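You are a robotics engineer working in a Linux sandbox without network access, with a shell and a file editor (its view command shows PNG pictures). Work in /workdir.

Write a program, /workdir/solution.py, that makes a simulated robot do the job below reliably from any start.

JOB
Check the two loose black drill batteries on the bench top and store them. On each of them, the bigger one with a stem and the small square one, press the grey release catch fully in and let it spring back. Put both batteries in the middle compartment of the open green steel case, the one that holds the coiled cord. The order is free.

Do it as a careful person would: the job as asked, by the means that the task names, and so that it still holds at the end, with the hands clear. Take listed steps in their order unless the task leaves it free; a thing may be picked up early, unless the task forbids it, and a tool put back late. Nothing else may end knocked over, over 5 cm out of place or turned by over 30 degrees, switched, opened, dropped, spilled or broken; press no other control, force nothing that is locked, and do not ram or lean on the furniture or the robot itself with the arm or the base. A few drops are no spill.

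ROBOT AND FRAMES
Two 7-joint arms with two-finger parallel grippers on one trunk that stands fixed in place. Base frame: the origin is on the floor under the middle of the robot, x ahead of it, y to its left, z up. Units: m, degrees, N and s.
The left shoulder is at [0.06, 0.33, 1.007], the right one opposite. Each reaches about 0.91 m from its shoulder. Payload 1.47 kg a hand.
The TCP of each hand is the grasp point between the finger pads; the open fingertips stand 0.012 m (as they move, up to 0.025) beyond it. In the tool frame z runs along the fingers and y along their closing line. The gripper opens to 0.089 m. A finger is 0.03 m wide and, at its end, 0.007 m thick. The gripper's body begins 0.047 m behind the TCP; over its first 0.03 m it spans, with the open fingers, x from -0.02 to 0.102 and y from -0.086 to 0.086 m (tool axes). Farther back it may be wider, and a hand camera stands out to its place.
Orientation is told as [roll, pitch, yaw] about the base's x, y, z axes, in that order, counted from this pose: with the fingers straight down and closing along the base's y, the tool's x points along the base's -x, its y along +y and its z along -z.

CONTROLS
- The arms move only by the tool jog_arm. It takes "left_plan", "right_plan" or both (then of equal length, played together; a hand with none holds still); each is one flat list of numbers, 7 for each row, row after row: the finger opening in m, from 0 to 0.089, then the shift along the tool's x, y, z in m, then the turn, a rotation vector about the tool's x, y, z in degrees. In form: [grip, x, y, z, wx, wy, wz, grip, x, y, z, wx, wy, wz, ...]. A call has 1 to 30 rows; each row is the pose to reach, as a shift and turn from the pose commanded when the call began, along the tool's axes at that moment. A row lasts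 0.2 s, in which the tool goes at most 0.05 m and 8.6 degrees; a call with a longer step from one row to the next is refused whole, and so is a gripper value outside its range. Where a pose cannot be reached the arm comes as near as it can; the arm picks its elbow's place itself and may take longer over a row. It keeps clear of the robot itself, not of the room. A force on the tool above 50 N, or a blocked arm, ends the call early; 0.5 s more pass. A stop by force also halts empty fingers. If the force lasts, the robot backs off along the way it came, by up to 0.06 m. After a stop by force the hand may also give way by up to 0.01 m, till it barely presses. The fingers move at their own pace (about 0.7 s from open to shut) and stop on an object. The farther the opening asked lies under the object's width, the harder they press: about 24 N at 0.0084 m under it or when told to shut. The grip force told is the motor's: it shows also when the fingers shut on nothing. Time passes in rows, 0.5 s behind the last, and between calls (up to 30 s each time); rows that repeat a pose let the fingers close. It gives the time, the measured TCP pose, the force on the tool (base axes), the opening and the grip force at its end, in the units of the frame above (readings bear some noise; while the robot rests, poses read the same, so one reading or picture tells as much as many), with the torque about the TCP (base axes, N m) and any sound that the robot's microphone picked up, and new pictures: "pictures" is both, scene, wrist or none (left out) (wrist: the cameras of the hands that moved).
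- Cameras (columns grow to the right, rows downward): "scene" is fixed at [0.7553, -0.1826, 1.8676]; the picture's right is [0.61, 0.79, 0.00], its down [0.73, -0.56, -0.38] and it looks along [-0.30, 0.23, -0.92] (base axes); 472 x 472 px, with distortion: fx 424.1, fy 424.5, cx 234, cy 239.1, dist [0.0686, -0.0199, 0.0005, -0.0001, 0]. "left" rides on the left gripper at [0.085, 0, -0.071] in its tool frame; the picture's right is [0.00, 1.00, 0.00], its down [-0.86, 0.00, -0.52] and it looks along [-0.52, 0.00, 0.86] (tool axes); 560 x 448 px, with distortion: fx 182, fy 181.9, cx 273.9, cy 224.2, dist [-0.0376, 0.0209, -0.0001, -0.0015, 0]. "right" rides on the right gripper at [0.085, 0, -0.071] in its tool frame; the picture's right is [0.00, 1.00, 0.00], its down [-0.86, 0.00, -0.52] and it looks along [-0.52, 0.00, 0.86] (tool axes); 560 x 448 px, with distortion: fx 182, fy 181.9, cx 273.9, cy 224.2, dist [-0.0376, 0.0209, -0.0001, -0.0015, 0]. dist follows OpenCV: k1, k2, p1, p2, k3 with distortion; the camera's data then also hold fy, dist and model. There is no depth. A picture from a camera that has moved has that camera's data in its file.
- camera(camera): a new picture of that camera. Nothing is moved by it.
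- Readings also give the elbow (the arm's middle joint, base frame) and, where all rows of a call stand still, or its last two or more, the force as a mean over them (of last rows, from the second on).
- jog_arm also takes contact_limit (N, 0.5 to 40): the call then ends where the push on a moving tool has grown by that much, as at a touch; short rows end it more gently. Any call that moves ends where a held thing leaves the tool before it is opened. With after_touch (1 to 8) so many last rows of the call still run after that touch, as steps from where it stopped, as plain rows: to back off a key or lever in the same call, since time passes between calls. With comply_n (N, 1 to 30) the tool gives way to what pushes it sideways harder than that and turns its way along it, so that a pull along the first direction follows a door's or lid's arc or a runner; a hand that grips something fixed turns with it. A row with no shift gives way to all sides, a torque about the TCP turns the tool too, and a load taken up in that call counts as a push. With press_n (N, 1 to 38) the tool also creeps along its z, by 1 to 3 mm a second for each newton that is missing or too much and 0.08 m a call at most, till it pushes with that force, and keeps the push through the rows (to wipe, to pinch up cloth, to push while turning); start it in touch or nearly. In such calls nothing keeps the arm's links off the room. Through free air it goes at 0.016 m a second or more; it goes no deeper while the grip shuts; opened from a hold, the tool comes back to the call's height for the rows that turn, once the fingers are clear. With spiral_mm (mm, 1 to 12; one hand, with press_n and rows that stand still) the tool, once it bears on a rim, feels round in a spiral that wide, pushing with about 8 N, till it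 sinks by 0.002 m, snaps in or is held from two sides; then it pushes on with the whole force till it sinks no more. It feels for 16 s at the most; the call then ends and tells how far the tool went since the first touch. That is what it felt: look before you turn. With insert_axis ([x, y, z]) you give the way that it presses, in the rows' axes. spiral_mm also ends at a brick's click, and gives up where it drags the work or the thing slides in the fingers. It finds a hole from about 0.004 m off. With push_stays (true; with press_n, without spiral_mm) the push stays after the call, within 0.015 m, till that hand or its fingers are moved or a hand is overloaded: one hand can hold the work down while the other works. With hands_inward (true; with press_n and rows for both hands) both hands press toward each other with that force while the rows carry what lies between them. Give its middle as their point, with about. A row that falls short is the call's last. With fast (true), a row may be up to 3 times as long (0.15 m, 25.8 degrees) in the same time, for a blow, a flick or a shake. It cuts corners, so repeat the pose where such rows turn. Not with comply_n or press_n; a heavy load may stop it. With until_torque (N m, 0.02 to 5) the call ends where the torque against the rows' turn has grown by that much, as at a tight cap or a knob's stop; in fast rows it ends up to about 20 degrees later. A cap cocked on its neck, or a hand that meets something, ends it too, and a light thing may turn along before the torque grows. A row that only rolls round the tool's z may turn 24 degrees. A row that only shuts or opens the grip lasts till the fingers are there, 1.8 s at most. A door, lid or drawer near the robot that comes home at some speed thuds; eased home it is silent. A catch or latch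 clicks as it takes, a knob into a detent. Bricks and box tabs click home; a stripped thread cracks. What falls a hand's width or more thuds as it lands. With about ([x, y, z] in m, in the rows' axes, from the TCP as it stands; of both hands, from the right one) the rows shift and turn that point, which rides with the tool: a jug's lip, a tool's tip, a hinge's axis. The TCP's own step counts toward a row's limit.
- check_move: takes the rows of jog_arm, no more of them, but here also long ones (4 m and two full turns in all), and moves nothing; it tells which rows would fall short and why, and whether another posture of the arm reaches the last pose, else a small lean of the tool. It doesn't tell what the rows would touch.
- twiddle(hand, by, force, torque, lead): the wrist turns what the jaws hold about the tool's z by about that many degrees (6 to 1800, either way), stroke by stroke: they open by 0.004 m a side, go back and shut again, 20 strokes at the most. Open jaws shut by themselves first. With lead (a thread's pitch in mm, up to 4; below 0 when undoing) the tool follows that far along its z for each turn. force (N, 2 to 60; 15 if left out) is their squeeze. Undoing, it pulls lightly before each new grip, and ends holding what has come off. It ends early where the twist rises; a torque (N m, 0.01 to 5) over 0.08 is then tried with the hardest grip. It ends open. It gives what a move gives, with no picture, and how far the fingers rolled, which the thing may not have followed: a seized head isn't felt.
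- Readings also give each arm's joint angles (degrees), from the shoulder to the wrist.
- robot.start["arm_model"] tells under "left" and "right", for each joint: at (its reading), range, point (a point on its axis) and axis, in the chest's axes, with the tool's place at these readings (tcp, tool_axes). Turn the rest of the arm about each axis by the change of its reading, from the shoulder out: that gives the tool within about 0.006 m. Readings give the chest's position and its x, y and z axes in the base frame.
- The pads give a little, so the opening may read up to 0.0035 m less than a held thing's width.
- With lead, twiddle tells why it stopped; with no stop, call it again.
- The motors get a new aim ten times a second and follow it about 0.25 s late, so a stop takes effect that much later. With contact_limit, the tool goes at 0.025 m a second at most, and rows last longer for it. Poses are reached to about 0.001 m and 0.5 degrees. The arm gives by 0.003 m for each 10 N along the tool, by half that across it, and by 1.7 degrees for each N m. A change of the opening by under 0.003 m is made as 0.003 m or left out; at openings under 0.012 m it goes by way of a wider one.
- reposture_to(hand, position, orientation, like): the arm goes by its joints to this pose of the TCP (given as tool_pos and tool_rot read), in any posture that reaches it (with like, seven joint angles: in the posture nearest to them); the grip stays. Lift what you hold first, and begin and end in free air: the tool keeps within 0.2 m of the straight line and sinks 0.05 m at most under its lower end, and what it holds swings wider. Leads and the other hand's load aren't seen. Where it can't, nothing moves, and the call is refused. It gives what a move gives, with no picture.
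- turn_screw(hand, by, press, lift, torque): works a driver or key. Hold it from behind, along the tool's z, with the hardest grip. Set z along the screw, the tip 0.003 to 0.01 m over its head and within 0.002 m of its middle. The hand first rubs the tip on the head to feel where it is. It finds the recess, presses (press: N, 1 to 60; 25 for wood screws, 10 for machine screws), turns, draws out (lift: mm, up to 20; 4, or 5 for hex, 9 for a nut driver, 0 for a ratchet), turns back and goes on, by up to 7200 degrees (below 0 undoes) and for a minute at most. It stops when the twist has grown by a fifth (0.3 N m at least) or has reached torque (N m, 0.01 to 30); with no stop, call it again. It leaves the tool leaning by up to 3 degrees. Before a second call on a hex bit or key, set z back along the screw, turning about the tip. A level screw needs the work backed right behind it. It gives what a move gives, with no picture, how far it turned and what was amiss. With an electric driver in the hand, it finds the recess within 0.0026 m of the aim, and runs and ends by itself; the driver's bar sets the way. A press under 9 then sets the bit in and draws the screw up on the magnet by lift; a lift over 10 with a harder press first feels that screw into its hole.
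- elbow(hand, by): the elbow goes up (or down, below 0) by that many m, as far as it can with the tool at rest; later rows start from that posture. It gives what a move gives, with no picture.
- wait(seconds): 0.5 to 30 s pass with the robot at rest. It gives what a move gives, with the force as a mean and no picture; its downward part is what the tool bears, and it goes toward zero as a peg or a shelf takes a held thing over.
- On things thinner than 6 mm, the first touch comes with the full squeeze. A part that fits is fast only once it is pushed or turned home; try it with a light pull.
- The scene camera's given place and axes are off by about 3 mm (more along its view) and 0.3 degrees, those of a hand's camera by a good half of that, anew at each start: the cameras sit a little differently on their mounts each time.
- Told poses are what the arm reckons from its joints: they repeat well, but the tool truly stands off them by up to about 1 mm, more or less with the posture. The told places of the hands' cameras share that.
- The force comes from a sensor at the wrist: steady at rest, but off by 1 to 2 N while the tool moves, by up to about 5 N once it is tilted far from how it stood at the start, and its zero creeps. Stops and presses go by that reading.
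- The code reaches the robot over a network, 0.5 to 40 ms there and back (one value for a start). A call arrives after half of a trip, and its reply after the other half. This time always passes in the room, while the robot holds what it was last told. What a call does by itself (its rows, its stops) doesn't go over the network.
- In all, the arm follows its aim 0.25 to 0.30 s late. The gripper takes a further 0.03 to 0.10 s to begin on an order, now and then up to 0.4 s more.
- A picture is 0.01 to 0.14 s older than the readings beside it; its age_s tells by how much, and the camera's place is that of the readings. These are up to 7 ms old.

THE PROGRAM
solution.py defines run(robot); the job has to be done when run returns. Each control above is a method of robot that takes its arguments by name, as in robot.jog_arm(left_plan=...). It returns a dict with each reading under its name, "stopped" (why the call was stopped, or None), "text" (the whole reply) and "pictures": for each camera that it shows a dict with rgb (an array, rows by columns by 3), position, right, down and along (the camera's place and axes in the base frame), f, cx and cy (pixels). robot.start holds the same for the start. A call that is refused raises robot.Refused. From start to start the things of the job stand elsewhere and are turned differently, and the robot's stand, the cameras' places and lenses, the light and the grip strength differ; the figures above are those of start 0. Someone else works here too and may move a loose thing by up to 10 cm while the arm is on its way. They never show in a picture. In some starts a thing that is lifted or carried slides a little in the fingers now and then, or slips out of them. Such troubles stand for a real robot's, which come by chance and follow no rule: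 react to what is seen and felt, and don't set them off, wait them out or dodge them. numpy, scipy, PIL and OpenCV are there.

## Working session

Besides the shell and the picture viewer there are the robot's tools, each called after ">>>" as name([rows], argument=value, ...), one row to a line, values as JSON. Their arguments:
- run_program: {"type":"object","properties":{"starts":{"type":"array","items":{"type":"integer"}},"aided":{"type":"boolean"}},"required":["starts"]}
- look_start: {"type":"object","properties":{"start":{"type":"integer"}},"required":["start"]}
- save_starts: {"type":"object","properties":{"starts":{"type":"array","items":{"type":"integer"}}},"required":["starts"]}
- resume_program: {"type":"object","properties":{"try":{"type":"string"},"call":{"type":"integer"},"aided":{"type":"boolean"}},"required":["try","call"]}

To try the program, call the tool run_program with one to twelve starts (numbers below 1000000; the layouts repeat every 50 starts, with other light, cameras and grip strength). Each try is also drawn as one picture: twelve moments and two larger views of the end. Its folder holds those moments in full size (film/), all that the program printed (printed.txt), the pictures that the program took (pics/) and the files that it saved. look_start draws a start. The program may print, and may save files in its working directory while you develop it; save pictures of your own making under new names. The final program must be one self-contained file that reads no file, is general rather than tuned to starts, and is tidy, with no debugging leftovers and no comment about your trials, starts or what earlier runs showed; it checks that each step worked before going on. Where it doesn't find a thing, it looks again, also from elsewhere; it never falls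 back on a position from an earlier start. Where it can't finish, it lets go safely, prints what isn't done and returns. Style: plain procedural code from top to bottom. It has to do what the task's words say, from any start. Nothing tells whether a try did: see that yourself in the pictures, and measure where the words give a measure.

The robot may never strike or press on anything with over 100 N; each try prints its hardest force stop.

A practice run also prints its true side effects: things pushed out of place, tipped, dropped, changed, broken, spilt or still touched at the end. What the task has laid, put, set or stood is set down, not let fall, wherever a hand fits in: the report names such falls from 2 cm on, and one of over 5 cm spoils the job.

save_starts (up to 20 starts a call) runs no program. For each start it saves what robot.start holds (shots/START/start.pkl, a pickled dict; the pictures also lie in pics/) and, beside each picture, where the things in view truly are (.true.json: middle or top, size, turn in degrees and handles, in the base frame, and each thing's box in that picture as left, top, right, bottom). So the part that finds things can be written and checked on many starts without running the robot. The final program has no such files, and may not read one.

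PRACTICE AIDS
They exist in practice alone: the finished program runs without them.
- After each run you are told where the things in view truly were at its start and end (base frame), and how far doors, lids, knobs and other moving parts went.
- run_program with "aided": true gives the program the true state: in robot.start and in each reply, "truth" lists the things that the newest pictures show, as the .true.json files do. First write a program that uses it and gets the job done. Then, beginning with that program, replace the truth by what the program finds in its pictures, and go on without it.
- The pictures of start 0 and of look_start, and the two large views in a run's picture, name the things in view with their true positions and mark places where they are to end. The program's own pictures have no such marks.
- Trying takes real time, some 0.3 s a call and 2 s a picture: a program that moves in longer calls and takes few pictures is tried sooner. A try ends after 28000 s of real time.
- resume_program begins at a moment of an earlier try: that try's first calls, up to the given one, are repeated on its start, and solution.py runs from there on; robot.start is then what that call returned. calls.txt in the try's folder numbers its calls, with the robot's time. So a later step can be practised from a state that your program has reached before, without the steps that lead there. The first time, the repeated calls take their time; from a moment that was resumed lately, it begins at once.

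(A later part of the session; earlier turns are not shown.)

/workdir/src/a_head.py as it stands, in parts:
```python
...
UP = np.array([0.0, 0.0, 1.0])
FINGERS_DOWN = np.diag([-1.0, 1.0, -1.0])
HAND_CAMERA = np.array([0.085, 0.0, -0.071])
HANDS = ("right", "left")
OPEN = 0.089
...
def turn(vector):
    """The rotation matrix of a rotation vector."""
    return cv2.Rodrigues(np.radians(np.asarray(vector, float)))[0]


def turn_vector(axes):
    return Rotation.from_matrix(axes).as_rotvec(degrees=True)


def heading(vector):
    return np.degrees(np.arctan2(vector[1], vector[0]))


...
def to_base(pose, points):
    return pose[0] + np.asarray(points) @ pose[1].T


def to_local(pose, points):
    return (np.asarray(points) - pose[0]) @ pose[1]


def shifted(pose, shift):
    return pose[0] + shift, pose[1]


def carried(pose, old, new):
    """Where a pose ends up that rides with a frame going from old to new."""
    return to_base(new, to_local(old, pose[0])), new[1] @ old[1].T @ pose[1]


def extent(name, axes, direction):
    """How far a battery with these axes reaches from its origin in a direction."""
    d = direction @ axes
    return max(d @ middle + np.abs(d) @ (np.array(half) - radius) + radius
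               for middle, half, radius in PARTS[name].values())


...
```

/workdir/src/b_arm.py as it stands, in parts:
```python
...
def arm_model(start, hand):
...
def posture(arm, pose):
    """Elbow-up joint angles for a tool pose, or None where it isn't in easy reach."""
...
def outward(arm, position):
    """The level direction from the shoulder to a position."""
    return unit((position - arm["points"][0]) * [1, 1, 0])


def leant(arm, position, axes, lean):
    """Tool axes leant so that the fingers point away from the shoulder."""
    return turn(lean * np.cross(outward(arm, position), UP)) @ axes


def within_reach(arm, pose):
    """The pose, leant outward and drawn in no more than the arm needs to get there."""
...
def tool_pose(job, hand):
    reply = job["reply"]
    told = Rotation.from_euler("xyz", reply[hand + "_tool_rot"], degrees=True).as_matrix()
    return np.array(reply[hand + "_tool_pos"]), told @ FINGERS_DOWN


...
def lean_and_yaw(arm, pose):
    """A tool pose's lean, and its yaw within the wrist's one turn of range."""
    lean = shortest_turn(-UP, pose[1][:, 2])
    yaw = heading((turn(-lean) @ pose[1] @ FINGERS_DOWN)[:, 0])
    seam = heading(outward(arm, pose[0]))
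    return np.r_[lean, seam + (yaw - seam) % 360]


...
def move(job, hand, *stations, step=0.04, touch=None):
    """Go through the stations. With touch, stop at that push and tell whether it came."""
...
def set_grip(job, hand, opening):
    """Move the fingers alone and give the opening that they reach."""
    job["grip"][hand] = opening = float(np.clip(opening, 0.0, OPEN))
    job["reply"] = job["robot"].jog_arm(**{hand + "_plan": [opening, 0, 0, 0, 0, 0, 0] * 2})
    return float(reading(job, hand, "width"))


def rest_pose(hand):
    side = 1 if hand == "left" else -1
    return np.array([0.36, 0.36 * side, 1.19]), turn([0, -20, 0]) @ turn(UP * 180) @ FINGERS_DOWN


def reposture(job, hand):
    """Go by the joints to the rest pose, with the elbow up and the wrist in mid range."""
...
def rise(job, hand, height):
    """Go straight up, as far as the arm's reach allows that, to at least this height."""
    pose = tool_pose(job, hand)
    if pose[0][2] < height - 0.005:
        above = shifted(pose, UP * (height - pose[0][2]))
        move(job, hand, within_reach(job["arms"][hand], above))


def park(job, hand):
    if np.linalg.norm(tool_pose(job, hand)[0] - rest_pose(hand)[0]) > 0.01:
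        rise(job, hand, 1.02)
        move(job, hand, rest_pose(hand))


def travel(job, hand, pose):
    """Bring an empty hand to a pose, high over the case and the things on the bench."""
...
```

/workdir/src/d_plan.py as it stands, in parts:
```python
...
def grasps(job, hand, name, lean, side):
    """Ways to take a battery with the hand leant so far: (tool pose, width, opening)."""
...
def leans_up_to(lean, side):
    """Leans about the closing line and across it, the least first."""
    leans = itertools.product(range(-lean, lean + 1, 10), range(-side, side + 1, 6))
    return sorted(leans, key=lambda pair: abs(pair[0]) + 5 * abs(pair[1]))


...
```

View /workdir/pics/a.png

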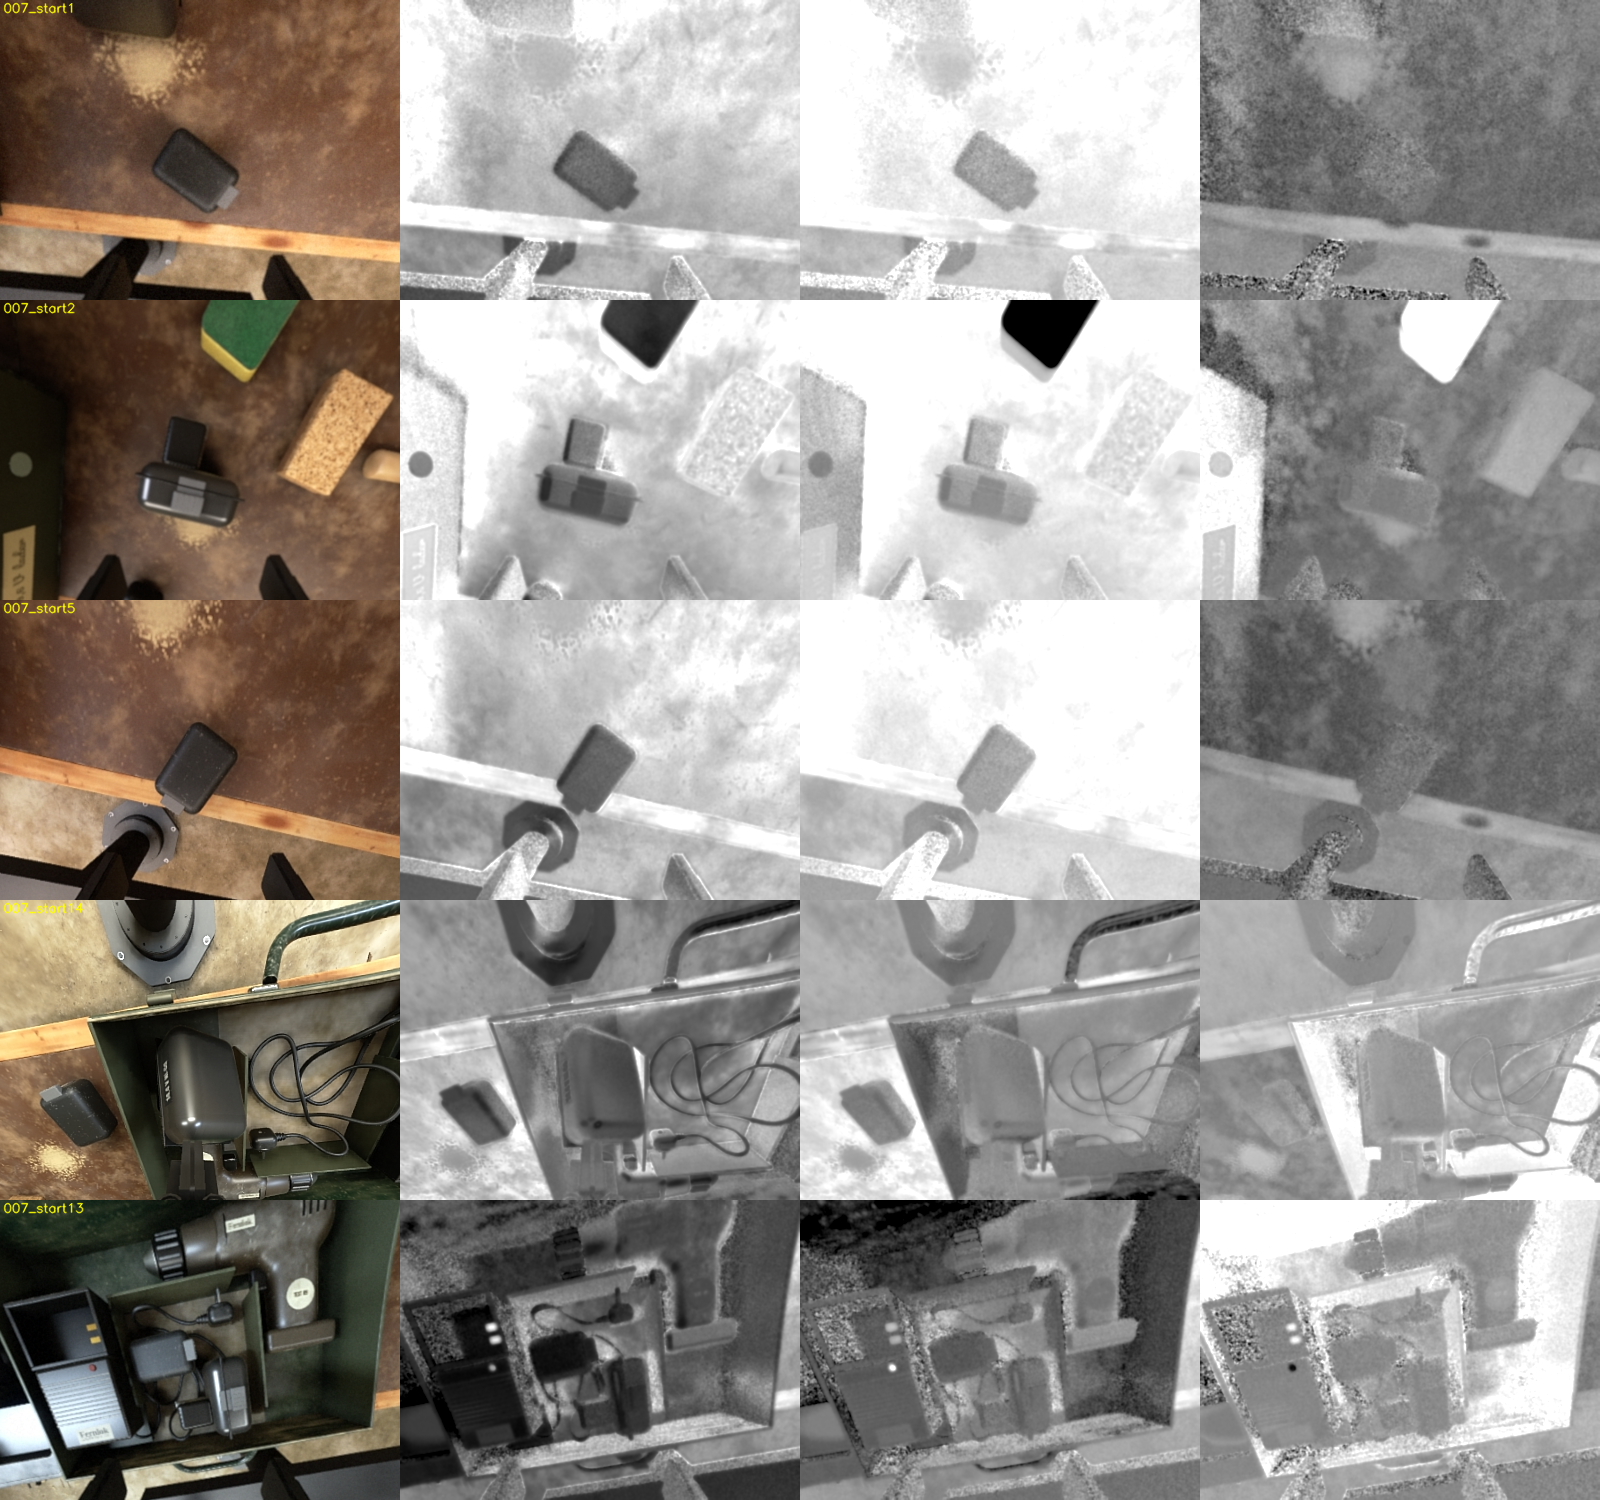

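```bash
cd /workdir && cat > dev/common.py <<'EOF'
import pickle, time
from scipy.optimize import least_squares
LOG=[]
SQX=0.028
OUT=open('log.txt','w')
say=print
def print(*a): say(*a,file=OUT,flush=True)
def show(job,hand,tag):
    r=job['reply']; h=hand
    print(tag,r['time'],r[h+'_tool_pos'],r[h+'_tool_rot'],'F',r[h+'_wrist_force'],'T',r[h+'_wrist_torque'],'w',r[h+'_width'],r[h+'_finger_force'],(r['stopped'] or '')[:75])
OWN={'stem':np.array([[0,-1,0],[0,0,-1],[1,0,0.]]).T,'square':np.eye(3)}
CATCH={'stem':np.array([-0.027,0,0.035]),'square':np.array([-0.0397,0,0.018])}
def true_pose(T,n):
    t=T[n+' battery']; c=np.array(t['centre']); k=T.get(n+' battery catch')
    def res(v):
        R=turn(v); O=R@OWN[n]
        r=[(np.degrees(np.arccos(np.clip(O[2,2],-1,1)))-t['tilt'])*0.001, ((heading(O[:,0])-t['yaw']+180)%360-180)*0.002*np.linalg.norm(O[:2,0])]
        if k: r+=list(R@CATCH[n]-(np.array(k['centre'])-c))
        return np.array(r+list(1e-7*v))
    rs=np.random.RandomState(0)
    up=UP*(t['yaw']+(90 if n=='stem' else 0))
    if np.linalg.norm(res(up))<0.002: return c,turn(up)
    best=min((least_squares(res,v) for v in [up+0.5]+list(rs.uniform(-100,100,(5,3)))),key=lambda s:s.cost)
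    return c,turn(best.x)
def snap(job,hand,tag):
    r=job['robot'].camera(camera=hand)
    for x in r.get('truth') or []: job['T'][x['name']]=x
    T=job['T']
    for n in ['stem','square']: job['poses'][n]=true_pose(T,n)
    t=T['steel case middle bay']; job['case']=(np.array(t['top']),turn(UP*(t['yaw']+90)))
    LOG.append(dict(tag=tag,hand=hand,pic=r['pictures'][hand],truth=dict(job['T']),poses=dict(job['poses']),case=job['case'],seen=[x['name'] for x in r.get('truth') or []],reply={k:v for k,v in job['reply'].items() if k not in('pictures','truth','arm_model')}))
def view_pose(job,hand,point,height):
    arm=job['arms'][hand]
    out=outward(arm,point)
    for k in range(30):
        axes=leant(arm,point,turn(UP*(heading(out)+180))@FINGERS_DOWN,15+min(k,15)*1.5)
        tool=point+UP*height-out*0.005*k-axes@HAND_CAMERA,axes
        if posture(arm,tool) is not None: return tool
def look(job,hand,name):
    travel(job,hand,view_pose(job,hand,job['poses'][name][0],0.2)); snap(job,hand,'look '+name)
def new_job(robot):
    return dict(robot=robot,reply=robot.start,grip=dict(left=OPEN,right=OPEN),poses={},arms={h:arm_model(robot.start,h) for h in('left','right')},T={x['name']:x for x in robot.start['truth']})
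EOF
cat > dev/gather.py <<'EOF'
def case_views(job,case,tag):
    for k,p in enumerate([(-0.02,0.02),(0.06,-0.1),(-0.04,-0.16),(-0.13,-0.08)]):
        travel(job,'left',view_pose(job,'left',to_base(case,(*p,0)),0.28)); snap(job,'left',f'{tag} {k}')
    park(job,'left'); snap(job,'scene',tag)
def inhand(job,hand,name,held,tag):
    snap(job,hand,tag+' '+name)
    now=carried(job['poses'][name],tool_pose(job,hand),(np.zeros(3),np.eye(3)))
    d=(now[0]-held[0])*1000; r=turn_vector(now[1]@held[1].T)
    show(job,hand,f'  {tag} {name} d {d.round(0)} r {r.round(0)}')
    if np.abs(d).max()>4 or np.abs(r).max()>5: say(name,tag,d.round(0),r.round(0),end=';')
def pick(job,name,hand):
    look(job,hand,name)
    for k in range(3):
        tool,width,opening=next(g for lean in leans_up_to(40,6) for g in grasps(job,hand,name,*lean)); was=job['poses'][name][0]
        job['grip'][hand]=opening
        travel(job,hand,within_reach(job['arms'][hand],shifted(tool,UP*0.055))); snap(job,hand,'pre grasp '+name)
        if np.linalg.norm(was-job['poses'][name][0])<0.003: break
    battery=job['poses'][name]
    move(job,hand,shifted(tool,UP*0.04))
    move(job,hand,tool,step=0.005,touch=5)
    job['width']=set_grip(job,hand,0.0); show(job,hand,'grip')
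    snap(job,hand,'gripped '+name)
    return tool,carried(job['poses'][name],tool_pose(job,hand),(np.zeros(3),np.eye(3)))
def run(robot):
    job=new_job(robot); rs=np.random.RandomState(int(abs(robot.start['left_tool_pos'][0])*1e4+abs(robot.start['right_tool_pos'][1])*1e5))
    try:
        reposture(job,'left'); reposture(job,'right')
        for h in HANDS:
            p=rest_pose(h); snap(job,h,'rest')
            move(job,h,(p[0]+[0.06,0,0.02],turn([0,-15,0])@p[1])); snap(job,h,'survey'); park(job,h)
        case=job['case']
        case_views(job,case,'ref')
        hand='right'; arm=job['arms'][hand]
        for n,name in enumerate(['stem','square','stem','square']):
            if to_local(job['case'],job['poses'][name][0])[1]>-0.2: continue
            try:
                tool,held=pick(job,name,hand); t0=job['reply']['time']
            except StopIteration:
                say('nograsp',name,end=';'); continue
            try:
                up=within_reach(arm,shifted(tool,UP*0.125))
                move(job,hand,up,step=0.03); inhand(job,hand,name,held,'up')
                if n<2:
                    move(job,hand,within_reach(arm,shifted(up,np.array([-0.02,-0.1,0])))); inhand(job,hand,name,held,'away')
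                    move(job,hand,up,shifted(tool,UP*0.04)); inhand(job,hand,name,held,'back')
                    move(job,hand,shifted(tool,-UP*0.01),step=0.004,touch=8)
                    set_grip(job,hand,OPEN); rise(job,hand,1.0); continue
                y=rs.uniform(-0.24,-0.0) if rs.rand()<0.8 else -0.33
                spot=to_base(case,(rs.uniform(-0.04,0.02),y,0)); spot[2]=up[0][2]
                yaw=lean_and_yaw(arm,up)[3]; yaw=np.clip(yaw+rs.uniform(-60,60),120,290)
                move(job,hand,within_reach(arm,(spot,turn(UP*yaw)@FINGERS_DOWN))); inhand(job,hand,name,held,'over')
                job['grip'][hand]=OPEN
                job['reply']=robot.jog_arm(right_plan=[v for k in range(3) for v in (OPEN,0,0,0,0,0,0)])
            except RuntimeError as e:
                say('SLIP' if 'left the' in str(e) else str(e)[:40],n,name,'dt',round(job['reply']['time']-t0,1),'moved',(tool_pose(job,hand)[0]-tool[0]).round(2),end=';')
                job['reply']=robot.wait(seconds=1); snap(job,hand,'slipped '+name)
            set_grip(job,hand,OPEN); rise(job,hand,1.08); snap(job,hand,'dropped '+name)
            p=job['poses'][name]; loc=to_local(job['case'],p[0])
            say(name,'at',loc.round(3),'up',p[1][2].round(1),end=';')
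            if loc[2]<-0.1: continue
            if loc[1]>-0.21: case_views(job,case,'fallen '+name)
            else:
                for k,d in enumerate([(0,0,0),(-0.07,0.05,0),(-0.02,-0.08,0)]):
                    travel(job,hand,view_pose(job,hand,p[0]+d,0.22)); snap(job,hand,f'bench {name} {k}')
    except Exception as e:
        import traceback; print('FAIL',traceback.format_exc()[-900:]); say('FAIL',str(e)[:70])
    pickle.dump(LOG,open('log.pkl','wb'))
EOF
cat src/a_head.py src/b_arm.py src/d_plan.py dev/common.py dev/gather.py > solution.py; python3 -c "
from solution import *
L=pickle.load(open('runs/007_start14/log.pkl','rb'))
for e in (L[0],L[-1]):
  for n in ('stem','square'): p=true_pose(e['truth'],n); say(n,p[0],p[1].round(2).tolist(), p[0][2]-extent(n,p[1],-UP))
say(L[-1]['truth']['stem battery'],L[-1]['truth']['stem battery catch'])
"
```

```text
stem [ 0.607 -0.16   0.886] [[1.0, 0.0, 0.0], [0.0, 1.0, 0.0], [0.0, 0.0, 1.0]] 0.85
square [ 0.457 -0.073  0.873] [[0.98, -0.21, 0.0], [0.21, 0.98, 0.0], [0.0, 0.0, 1.0]] 0.85
stem [0.439 0.075 0.912] [[0.77, 0.01, 0.64], [-0.64, -0.03, 0.77], [0.03, -1.0, -0.01]] 0.8606490580704448
square [ 0.457 -0.072  0.873] [[0.98, -0.21, 0.0], [0.21, 0.98, 0.0], [0.0, 0.0, 1.0]] 0.85
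{'name': 'stem battery', 'centre': [0.439, 0.075, 0.912], 'size': [0.1, 0.072, 0.095], 'yaw': 1.0, 'tilt': 56, 'foot_top_z': [0.834, 0.99]} {'name': 'stem battery catch', 'centre': [0.44, 0.119, 0.911], 'moves': 'turns', 'axis': [0.72, 0.01, 0.69], 'pivot': [0.453, 0.104, 0.898], 'now': -0.0, 'shut_open': [0.0, 7.0]}
```

>>> run_program(starts=[14,6,7,9,10,11,12,16,17,18,19,20], aided=true)

```text
start 14: the program ran to its end; ended at 118 s after 108 calls; force stops 0; side effects: none; picture: runs/008_start14/film.png
truly, at the start (base frame, m): stem battery catch middle [0.58, -0.16, 0.921], turned to -0.0 degrees (shut 0.0, open 7.0); stem battery middle [0.607, -0.16, 0.886], turned -90.0 degrees; steel case middle bay top [0.467, 0.205, 0.854], turned -90.0 degrees; square battery catch middle [0.419, -0.081, 0.891], turned to -0.0 degrees (shut 0.0, open 7.0); square battery middle [0.457, -0.073, 0.873], turned 12.0 degrees; steel drill case latch middle [0.354, 0.05, 0.902], turned to 172.0 degrees (shut 0.0, open 172.0); steel case handle middle [0.329, 0.197, 0.897], turned to 28.2 degrees (shut 0.0, open 85.0); box charger cord middle [0.465, 0.225, 0.871]; steel drill case latch middle [0.354, 0.35, 0.902], turned to 172.0 degrees (shut 0.0, open 172.0)
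truly, at the end (base frame, m): stem battery catch middle [0.431, 0.012, 0.907], turned to -0.0 degrees (shut 0.0, open 7.0); stem battery middle [0.458, 0.047, 0.912], turned 1.0 degrees; steel case middle bay top [0.467, 0.205, 0.854], turned -90.0 degrees; square battery catch middle [0.453, -0.072, 0.891], turned to -0.0 degrees (shut 0.0, open 7.0); square battery middle [0.475, -0.105, 0.873], turned -55.0 degrees; steel drill case latch middle [0.354, 0.05, 0.902], turned to 172.0 degrees (shut 0.0, open 172.0); steel drill case latch middle [0.354, 0.35, 0.902], turned to 172.0 degrees (shut 0.0, open 172.0); box charger middle [0.488, 0.342, 0.903], turned -90.0 degrees; sanding block middle [0.68, -0.3, 0.865], turned -10.0 degrees; steel case handle middle [0.329, 0.197, 0.897], turned to 28.4 degrees (shut 0.0, open 85.0); box charger cord middle [0.465, 0.225, 0.871]; old cordless drill middle [0.557, 0.105, 0.883], turned 90.0 degrees; steel drill case middle [0.506, 0.2, 0.896], turned -90.0 degrees; old cordless drill trigger middle [0.564, 0.104, 0.883], slid to -0.0 (shut 0.0, open 0.008); compact drill middle [0.561, 0.523, 0.905], turned 90.0 degrees; sponge middle [0.77, -0.18, 0.866]
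truly, parts that move: stem battery catch turns from 0 (shut) to 7 (open) degrees: -0 at the start, -0 to -0 on the way, -0 at the end; square battery catch turns from 0 (shut) to 7 (open) degrees: -0 at the start, -0 to -0 on the way, -0 at the end; steel drill case latch turns from 0 (shut) to 172 (open) degrees: 172 at the start, 172 to 172 on the way, 172 at the end; steel case handle turns from 0 (shut) to 85 (open) degrees: 28.2 at the start, 28.2 to 28.4 on the way, 28.4 at the end; steel drill case latch turns from 0 (shut) to 172 (open) degrees: 172 at the start, 172 to 172 on the way, 172 at the end; compact drill trigger slides from 0 (shut) to 8 (open) mm: -0 at the start, -0 to -0 on the way, -0 at the end; old cordless drill chuck turns from 0 (shut) to 360 (open) degrees: 0.4 at the start, 0.4 to 0.5 on the way, 0.5 at the end; steel drill case lid turns from 0 (shut) to 121 (open) degrees: 121 at the start, 121 to 121 on the way, 121 at the end
SLIP 0 stem dt 1.5 moved [0.   0.   0.13];stem at [ 0.14  -0.379  0.032] up [0. 0. 1.];stem at [-0.009 -0.158  0.058] up [-0. -1.  0.];square at [ 0.008 -0.31   0.019] up [0. 0. 1.];

start 6: the program ran to its end; ended at 121 s after 105 calls; force stops 0; side effects: none; picture: runs/008_start6/film.png
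truly, at the start (base frame, m): stem battery catch middle [0.73, -0.06, 0.921], turned to -0.0 degrees (shut 0.0, open 7.0); stem battery middle [0.757, -0.06, 0.886], turned -90.0 degrees; steel case middle bay top [0.617, 0.305, 0.854], turned -90.0 degrees; square battery catch middle [0.684, -0.233, 0.891], turned to -0.0 degrees (shut 0.0, open 7.0); square battery middle [0.69, -0.194, 0.873], turned 81.0 degrees; steel drill case latch middle [0.504, 0.15, 0.902], turned to 172.0 degrees (shut 0.0, open 172.0); steel case handle middle [0.479, 0.297, 0.897], turned to 28.2 degrees (shut 0.0, open 85.0)
truly, at the end (base frame, m): stem battery catch middle [0.563, -0.053, 0.921], turned to -0.0 degrees (shut 0.0, open 7.0); stem battery middle [0.588, -0.041, 0.886], turned -65.0 degrees; steel case middle bay top [0.617, 0.305, 0.854], turned -90.0 degrees; square battery catch middle [0.665, 0.008, 0.891], turned to -0.0 degrees (shut 0.0, open 7.0); square battery middle [0.69, 0.038, 0.873], turned 49.0 degrees; steel drill case latch middle [0.504, 0.15, 0.902], turned to 172.0 degrees (shut 0.0, open 172.0); sanding block middle [0.83, -0.2, 0.865], turned -10.0 degrees; old cordless drill middle [0.706, 0.205, 0.883], turned 90.0 degrees; old cordless drill trigger middle [0.713, 0.204, 0.883], slid to -0.0 (shut 0.0, open 0.008); steel case handle middle [0.479, 0.297, 0.897], turned to 28.2 degrees (shut 0.0, open 85.0); steel drill case latch middle [0.504, 0.45, 0.902], turned to 172.0 degrees (shut 0.0, open 172.0); sponge middle [0.92, -0.08, 0.866]; box charger plug middle [0.696, 0.255, 0.871], turned -174.0 degrees; box charger middle [0.638, 0.442, 0.903], turned -90.0 degrees; box charger cord middle [0.615, 0.325, 0.871]; old cordless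 drill chuck middle [0.758, 0.312, 0.882], turned to 0.4 degrees (shut 0.0, open 360.0)
truly, parts that move: stem battery catch turns from 0 (shut) to 7 (open) degrees: -0 at the start, -0 to -0 on the way, -0 at the end; square battery catch turns from 0 (shut) to 7 (open) degrees: -0 at the start, -0 to -0 on the way, -0 at the end; steel drill case latch turns from 0 (shut) to 172 (open) degrees: 172 at the start, 172 to 172 on the way, 172 at the end; steel case handle turns from 0 (shut) to 85 (open) degrees: 28.2 at the start, 28.2 to 28.2 on the way, 28.2 at the end; steel drill case latch turns from 0 (shut) to 172 (open) degrees: 172 at the start, 172 to 172 on the way, 172 at the end; steel drill case latch turns from 0 (shut) to 172 (open) degrees: 172 at the start, 172 to 172 on the way, 172 at the end; old cordless drill trigger slides from 0 (shut) to 8 (open) mm: -0 at the start, -0 to -0 on the way, -0 at the end; old cordless drill chuck turns from 0 (shut) to 360 (open) degrees: 0.4 at the start, 0.4 to 0.4 on the way, 0.4 at the end
SLIP 1 square dt 3.1 moved [-0.02 -0.09  0.13];square at [ 0.051 -0.517  0.019] up [0. 0. 1.];stem up [-0.  0. -1.] [-6. -0.  2.];stem at [-0.027 -0.346  0.032] up [0. 0. 1.];square at [ 0.073 -0.267  0.019] up [0. 0. 1.];

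start 7: the program ran to its end; ended at 119 s after 108 calls; force stops 0; side effects: none; picture: runs/008_start7/film.png
truly, at the start (base frame, m): stem battery catch middle [0.58, -0.21, 0.921], turned to -0.0 degrees (shut 0.0, open 7.0); stem battery middle [0.607, -0.21, 0.886], turned -90.0 degrees; steel case middle bay top [0.467, 0.155, 0.854], turned -90.0 degrees; square battery catch middle [0.453, -0.316, 0.891], turned to -0.0 degrees (shut 0.0, open 7.0); square battery middle [0.441, -0.279, 0.873], turned 108.0 degrees; steel drill case latch middle [0.354, 0.0, 0.902], turned to 172.0 degrees (shut 0.0, open 172.0); steel case handle middle [0.329, 0.147, 0.897], turned to 28.2 degrees (shut 0.0, open 85.0); box charger cord middle [0.465, 0.175, 0.871]; box charger plug middle [0.546, 0.105, 0.871], turned -174.0 degrees; old cordless drill trigger middle [0.563, 0.054, 0.883], slid to -0.0 (shut 0.0, open 0.008); steel drill case latch middle [0.354, 0.3, 0.902], turned to 172.0 degrees (shut 0.0, open 172.0); steel drill case middle [0.506, 0.15, 0.896], turned -90.0 degrees; old cordless drill middle [0.556, 0.055, 0.883], turned 90.0 degrees; box charger middle [0.488, 0.292, 0.903], turned -90.0 degrees; old cordless drill chuck middle [0.608, 0.162, 0.882], turned to 0.4 degrees (shut 0.0, open 360.0); old cordless drill direction switch middle [0.64, 0.08, 0.882], slid to 0.0 (shut 0.0, open 0.012)
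truly, at the end (base frame, m): stem battery catch middle [0.535, -0.136, 0.921], turned to -0.0 degrees (shut 0.0, open 7.0); stem battery middle [0.562, -0.136, 0.886], turned -89.0 degrees; steel case middle bay top [0.467, 0.155, 0.854], turned -90.0 degrees; square battery catch middle [0.396, -0.04, 0.882], turned to -0.0 degrees (shut 0.0, open 7.0); square battery middle [0.414, 0.0, 0.882], turned 90.0 degrees; steel drill case latch middle [0.354, 0.3, 0.902], turned to 172.0 degrees (shut 0.0, open 172.0); box charger middle [0.488, 0.292, 0.903], turned -90.0 degrees; steel case handle middle [0.329, 0.147, 0.897], turned to 28.2 degrees (shut 0.0, open 85.0); compact drill middle [0.561, 0.473, 0.905], turned 90.0 degrees; box charger cord middle [0.465, 0.175, 0.871]; steel drill case middle [0.506, 0.15, 0.896], turned -90.0 degrees; old cordless drill chuck middle [0.608, 0.162, 0.882], turned to 0.7 degrees (shut 0.0, open 360.0); box charger plug middle [0.546, 0.105, 0.871], turned -174.0 degrees; steel drill case lid middle [0.734, 0.15, 1.06], turned to 121.0 degrees (shut 0.0, open 121.0)
truly, parts that move: stem battery catch turns from 0 (shut) to 7 (open) degrees: -0 at the start, -0 to -0 on the way, -0 at the end; square battery catch turns from 0 (shut) to 7 (open) degrees: -0 at the start, -0 to -0 on the way, -0 at the end; steel drill case latch turns from 0 (shut) to 172 (open) degrees: 172 at the start, 172 to 172 on the way, 172 at the end; steel case handle turns from 0 (shut) to 85 (open) degrees: 28.2 at the start, 28.2 to 28.2 on the way, 28.2 at the end; old cordless drill trigger slides from 0 (shut) to 8 (open) mm: -0 at the start, -0 to -0 on the way, -0 at the end; steel drill case latch turns from 0 (shut) to 172 (open)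 degrees: 172 at the start, 172 to 172 on the way, 172 at the end; old cordless drill chuck turns from 0 (shut) to 360 (open) degrees: 0.4 at the start, 0.4 to 0.7 on the way, 0.7 at the end; old cordless drill direction switch slides from 0 (shut) to 12 (open) mm: 0 at the start, 0 to 0 on the way, 0 at the end
square back [-1.  1.  5.] [-0.  0. -0.];SLIP 2 stem dt 1.4 moved [ 0.   -0.    0.11];stem at [ 0.095 -0.291  0.032] up [0. 0. 1.];square at [-0.053 -0.155  0.028] up [ 0. -1. -0.];

start 9: the program ran to its end; ended at 118 s after 110 calls; force stops 0; side effects: none; picture: runs/008_start9/film.png
truly, at the start (base frame, m): stem battery catch middle [0.58, -0.21, 0.921], turned to -0.0 degrees (shut 0.0, open 7.0); stem battery middle [0.607, -0.21, 0.886], turned -90.0 degrees; steel case middle bay top [0.467, 0.155, 0.854], turned -90.0 degrees; square battery catch middle [0.526, -0.354, 0.891], turned to -0.0 degrees (shut 0.0, open 7.0); square battery middle [0.537, -0.392, 0.873], turned -74.0 degrees; steel drill case latch middle [0.354, 0.0, 0.902], turned to 172.0 degrees (shut 0.0, open 172.0); steel case handle middle [0.329, 0.147, 0.897], turned to 28.2 degrees (shut 0.0, open 85.0); box charger cord middle [0.465, 0.175, 0.871]; old cordless drill trigger middle [0.563, 0.054, 0.883], slid to -0.0 (shut 0.0, open 0.008); box charger plug middle [0.545, 0.105, 0.871], turned -174.0 degrees; old cordless drill middle [0.556, 0.055, 0.883], turned 90.0 degrees; steel drill case latch middle [0.354, 0.3, 0.902], turned to 172.0 degrees (shut 0.0, open 172.0); steel drill case middle [0.506, 0.15, 0.896], turned -90.0 degrees; box charger middle [0.487, 0.292, 0.903], turned -90.0 degrees
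truly, at the end (base frame, m): stem battery middle [0.472, 0.168, 0.913], turned 102.0 degrees; steel case middle bay top [0.467, 0.155, 0.854], turned -90.0 degrees; square battery catch middle [0.425, -0.148, 0.891], turned to -0.0 degrees (shut 0.0, open 7.0); square battery middle [0.454, -0.175, 0.873], turned -43.0 degrees; steel drill case latch middle [0.354, 0.0, 0.902], turned to 172.0 degrees (shut 0.0, open 172.0); steel drill case latch middle [0.354, 0.3, 0.902], turned to 172.0 degrees (shut 0.0, open 172.0); box charger middle [0.487, 0.294, 0.903], turned -90.0 degrees; sanding block middle [0.68, -0.35, 0.865], turned -10.0 degrees; steel case handle middle [0.329, 0.147, 0.897], turned to 28.2 degrees (shut 0.0, open 85.0); compact drill middle [0.561, 0.473, 0.905], turned 90.0 degrees; old cordless drill middle [0.556, 0.055, 0.883], turned 90.0 degrees; box charger cord middle [0.463, 0.174, 0.868]; steel drill case middle [0.506, 0.15, 0.896], turned -90.0 degrees; old cordless drill trigger middle [0.563, 0.054, 0.883], slid to -0.0 (shut 0.0, open 0.008); sponge middle [0.77, -0.23, 0.866]; box charger plug middle [0.545, 0.105, 0.871], turned 164.0 degrees
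truly, parts that move: stem battery catch turns from 0 (shut) to 7 (open) degrees: -0 at the start, -0 to -0 on the way, -0 at the end; square battery catch turns from 0 (shut) to 7 (open) degrees: -0 at the start, -0 to -0 on the way, -0 at the end; steel drill case latch turns from 0 (shut) to 172 (open) degrees: 172 at the start, 172 to 172 on the way, 172 at the end; steel case handle turns from 0 (shut) to 85 (open) degrees: 28.2 at the start, 28.2 to 28.2 on the way, 28.2 at the end; old cordless drill trigger slides from 0 (shut) to 8 (open) mm: -0 at the start, -0 to -0 on the way, -0 at the end; steel drill case latch turns from 0 (shut) to 172 (open) degrees: 172 at the start, 172 to 172 on the way, 172 at the end; compact drill trigger slides from 0 (shut) to 8 (open) mm: -0 at the start, -0 to -0 on the way, -0 at the end; old cordless drill chuck turns from 0 (shut) to 360 (open) degrees: 0.4 at the start, 0.4 to 0.4 on the way, 0.4 at the end
stem at [0.005 0.013 0.059] up [ 0.  -1.  -0.1];square at [-0.013 -0.33   0.019] up [0. 0. 1.];

start 10: the program ran to its end; ended at 111 s after 103 calls; force stops 0; side effects: none; picture: runs/008_start10/film.png
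truly, at the start (base frame, m): stem battery catch middle [0.58, -0.21, 0.921], turned to -0.0 degrees (shut 0.0, open 7.0); stem battery middle [0.607, -0.21, 0.886], turned -90.0 degrees; steel case middle bay top [0.467, 0.155, 0.854], turned -90.0 degrees; square battery catch middle [0.393, -0.313, 0.891], turned to -0.0 degrees (shut 0.0, open 7.0); square battery middle [0.432, -0.308, 0.873], turned 7.0 degrees; steel drill case latch middle [0.354, 0.0, 0.902], turned to 172.0 degrees (shut 0.0, open 172.0); steel case handle middle [0.329, 0.147, 0.897], turned to 28.2 degrees (shut 0.0, open 85.0); box charger cord middle [0.465, 0.175, 0.871]; old cordless drill trigger middle [0.563, 0.054, 0.883], slid to -0.0 (shut 0.0, open 0.008); box charger plug middle [0.545, 0.105, 0.871], turned -174.0 degrees; old cordless drill middle [0.556, 0.055, 0.883], turned 90.0 degrees; steel drill case middle [0.506, 0.15, 0.896], turned -90.0 degrees; steel drill case latch middle [0.354, 0.3, 0.902], turned to 172.0 degrees (shut 0.0, open 172.0); sanding block middle [0.68, -0.35, 0.865], turned -10.0 degrees; box charger middle [0.487, 0.292, 0.903], turned -90.0 degrees; old cordless drill chuck middle [0.608, 0.162, 0.882], turned to 0.4 degrees (shut 0.0, open 360.0)
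truly, at the end (base frame, m): stem battery catch middle [0.479, 0.018, 0.985], turned to -0.0 degrees (shut 0.0, open 7.0); stem battery middle [0.503, 0.007, 0.949], turned -117.0 degrees; steel case middle bay top [0.467, 0.155, 0.854], turned -90.0 degrees; square battery catch middle [0.395, -0.309, 0.891], turned to -0.0 degrees (shut 0.0, open 7.0); square battery middle [0.434, -0.306, 0.873], turned 4.0 degrees; steel drill case latch middle [0.354, 0.3, 0.902], turned to 172.0 degrees (shut 0.0, open 172.0); box charger middle [0.487, 0.292, 0.903], turned -90.0 degrees; sanding block middle [0.68, -0.35, 0.865], turned -10.0 degrees; steel case handle middle [0.329, 0.147, 0.897], turned to 28.2 degrees (shut 0.0, open 85.0); compact drill middle [0.561, 0.473, 0.905], turned 90.0 degrees; box charger cord middle [0.465, 0.175, 0.871]; steel drill case middle [0.506, 0.15, 0.896], turned -90.0 degrees; steel drill case latch middle [0.354, 0.0, 0.902], turned to 172.0 degrees (shut 0.0, open 172.0); old cordless drill chuck middle [0.608, 0.162, 0.882], turned to 0.4 degrees (shut 0.0, open 360.0); box charger plug middle [0.545, 0.105, 0.871], turned -174.0 degrees; steel drill case lid middle [0.734, 0.15, 1.06], turned to 121.0 degrees (shut 0.0, open 121.0)
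truly, parts that move: stem battery catch turns from 0 (shut) to 7 (open) degrees: -0 at the start, -0 to -0 on the way, -0 at the end; square battery catch turns from 0 (shut) to 7 (open) degrees: -0 at the start, -0 to -0 on the way, -0 at the end; steel drill case latch turns from 0 (shut) to 172 (open) degrees: 172 at the start, 172 to 172 on the way, 172 at the end; steel case handle turns from 0 (shut) to 85 (open) degrees: 28.2 at the start, 28.2 to 28.2 on the way, 28.2 at the end; old cordless drill trigger slides from 0 (shut) to 8 (open) mm: -0 at the start, -0 to -0 on the way, -0 at the end; steel drill case latch turns from 0 (shut) to 172 (open) degrees: 172 at the start, 172 to 172 on the way, 172 at the end; old cordless drill chuck turns from 0 (shut) to 360 (open) degrees: 0.4 at the start, 0.4 to 0.4 on the way, 0.4 at the end; steel drill case latch turns from 0 (shut) to 172 (open) degrees: 172 at the start, 172 to 172 on the way, 172 at the end
stem at [ 0.036 -0.148  0.095] up [0. 0. 1.];SLIP 3 square dt 1.5 moved [0.   0.   0.11];square at [-0.033 -0.461  0.019] up [0. 0. 1.];

start 11: the program ran to its end; ended at 133 s after 120 calls; force stops 0; side effects: none; picture: runs/008_start11/film.png
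truly, at the start (base frame, m): stem battery catch middle [0.58, -0.26, 0.921], turned to -0.0 degrees (shut 0.0, open 7.0); stem battery middle [0.607, -0.26, 0.886], turned -90.0 degrees; steel case middle bay top [0.467, 0.105, 0.854], turned -90.0 degrees; square battery catch middle [0.479, -0.254, 0.891], turned to -0.0 degrees (shut 0.0, open 7.0); square battery middle [0.454, -0.224, 0.873], turned 130.0 degrees; steel drill case latch middle [0.354, -0.05, 0.902], turned to 172.0 degrees (shut 0.0, open 172.0); steel case handle middle [0.329, 0.097, 0.897], turned to 28.2 degrees (shut 0.0, open 85.0); box charger cord middle [0.465, 0.125, 0.871]; steel drill case latch middle [0.354, 0.25, 0.902], turned to 172.0 degrees (shut 0.0, open 172.0); steel drill case middle [0.506, 0.1, 0.896], turned -90.0 degrees; box charger plug middle [0.546, 0.055, 0.871], turned -174.0 degrees; old cordless drill trigger middle [0.563, 0.004, 0.883], slid to -0.0 (shut 0.0, open 0.008); box charger middle [0.488, 0.242, 0.903], turned -90.0 degrees; old cordless drill middle [0.556, 0.005, 0.883], turned 90.0 degrees; old cordless drill chuck middle [0.608, 0.112, 0.882], turned to 0.4 degrees (shut 0.0, open 360.0); steel drill case lid middle [0.734, 0.1, 1.06], turned to 121.0 degrees (shut 0.0, open 121.0)
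truly, at the end (base frame, m): stem battery catch middle [0.426, 0.118, 0.889], turned to -0.0 degrees (shut 0.0, open 7.0); stem battery middle [0.422, 0.079, 0.911], turned 173.0 degrees; steel case middle bay top [0.467, 0.105, 0.854], turned -90.0 degrees; square battery catch middle [0.436, 0.148, 0.946], turned to -0.0 degrees (shut 0.0, open 7.0); square battery middle [0.431, 0.146, 0.903], turned 98.0 degrees; steel drill case latch middle [0.354, 0.25, 0.902], turned to 172.0 degrees (shut 0.0, open 172.0); box charger middle [0.488, 0.242, 0.903], turned -90.0 degrees; compact drill trigger middle [0.577, 0.422, 0.905], slid to -0.0 (shut 0.0, open 0.008); compact drill middle [0.561, 0.423, 0.905], turned 90.0 degrees; steel case handle middle [0.329, 0.097, 0.897], turned to 28.4 degrees (shut 0.0, open 85.0); steel drill case middle [0.505, 0.1, 0.896], turned -90.0 degrees; box charger cord middle [0.464, 0.122, 0.866]; steel drill case latch middle [0.354, -0.05, 0.902], turned to 172.0 degrees (shut 0.0, open 172.0); moulded drill case middle [0.521, 0.614, 0.877], turned -90.0 degrees
truly, parts that move: stem battery catch turns from 0 (shut) to 7 (open) degrees: -0 at the start, -0 to -0 on the way, -0 at the end; square battery catch turns from 0 (shut) to 7 (open) degrees: -0 at the start, -0 to -0 on the way, -0 at the end; steel drill case latch turns from 0 (shut) to 172 (open) degrees: 172 at the start, 172 to 172 on the way, 172 at the end; steel case handle turns from 0 (shut) to 85 (open) degrees: 28.2 at the start, 28.2 to 28.4 on the way, 28.4 at the end; steel drill case latch turns from 0 (shut) to 172 (open) degrees: 172 at the start, 172 to 172 on the way, 172 at the end; old cordless drill trigger slides from 0 (shut) to 8 (open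) mm: -0 at the start, -0 to -0 on the way, -0 at the end; old cordless drill chuck turns from 0 (shut) to 360 (open) degrees: 0.4 at the start, 0.4 to 0.4 on the way, 0.4 at the end; steel drill case lid turns from 0 (shut) to 121 (open) degrees: 121 at the start, 121 to 121 on the way, 121 at the end
SLIP 0 stem dt 1.5 moved [ 0.   -0.    0.11];stem at [ 0.139 -0.374  0.032] up [0. 0. 1.];SLIP 1 square dt 5.5 moved [-0.    0.    0.04];square at [-0.011 -0.328  0.019] up [0. 0. 1.];stem at [ 0.017 -0.125  0.096] up [0. 0. 1.];square at [-0.036  0.041  0.049] up [-0.9  0.1  0.4];

start 12: the program ran to its end; ended at 124 s after 110 calls; force stops 0; side effects: none; picture: runs/008_start12/film.png
truly, at the start (base frame, m): stem battery catch middle [0.58, -0.16, 0.921], turned to -0.0 degrees (shut 0.0, open 7.0); stem battery middle [0.607, -0.16, 0.886], turned -90.0 degrees; steel case middle bay top [0.467, 0.205, 0.854], turned -90.0 degrees; square battery catch middle [0.399, -0.323, 0.891], turned to -0.0 degrees (shut 0.0, open 7.0); square battery middle [0.423, -0.354, 0.873], turned -53.0 degrees; steel drill case latch middle [0.354, 0.05, 0.902], turned to 172.0 degrees (shut 0.0, open 172.0); steel drill case lid middle [0.734, 0.2, 1.06], turned to 121.0 degrees (shut 0.0, open 121.0); old cordless drill trigger middle [0.563, 0.104, 0.883], slid to -0.0 (shut 0.0, open 0.008); old cordless drill middle [0.556, 0.105, 0.883], turned 90.0 degrees; box charger plug middle [0.546, 0.155, 0.871], turned -174.0 degrees; steel case handle middle [0.329, 0.197, 0.897], turned to 28.2 degrees (shut 0.0, open 85.0); old cordless drill direction switch middle [0.64, 0.13, 0.882], slid to 0.0 (shut 0.0, open 0.012); box charger cord middle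 [0.465, 0.225, 0.871]; steel drill case middle [0.506, 0.2, 0.896], turned -90.0 degrees; old cordless drill chuck middle [0.608, 0.212, 0.882], turned to 0.4 degrees (shut 0.0, open 360.0)
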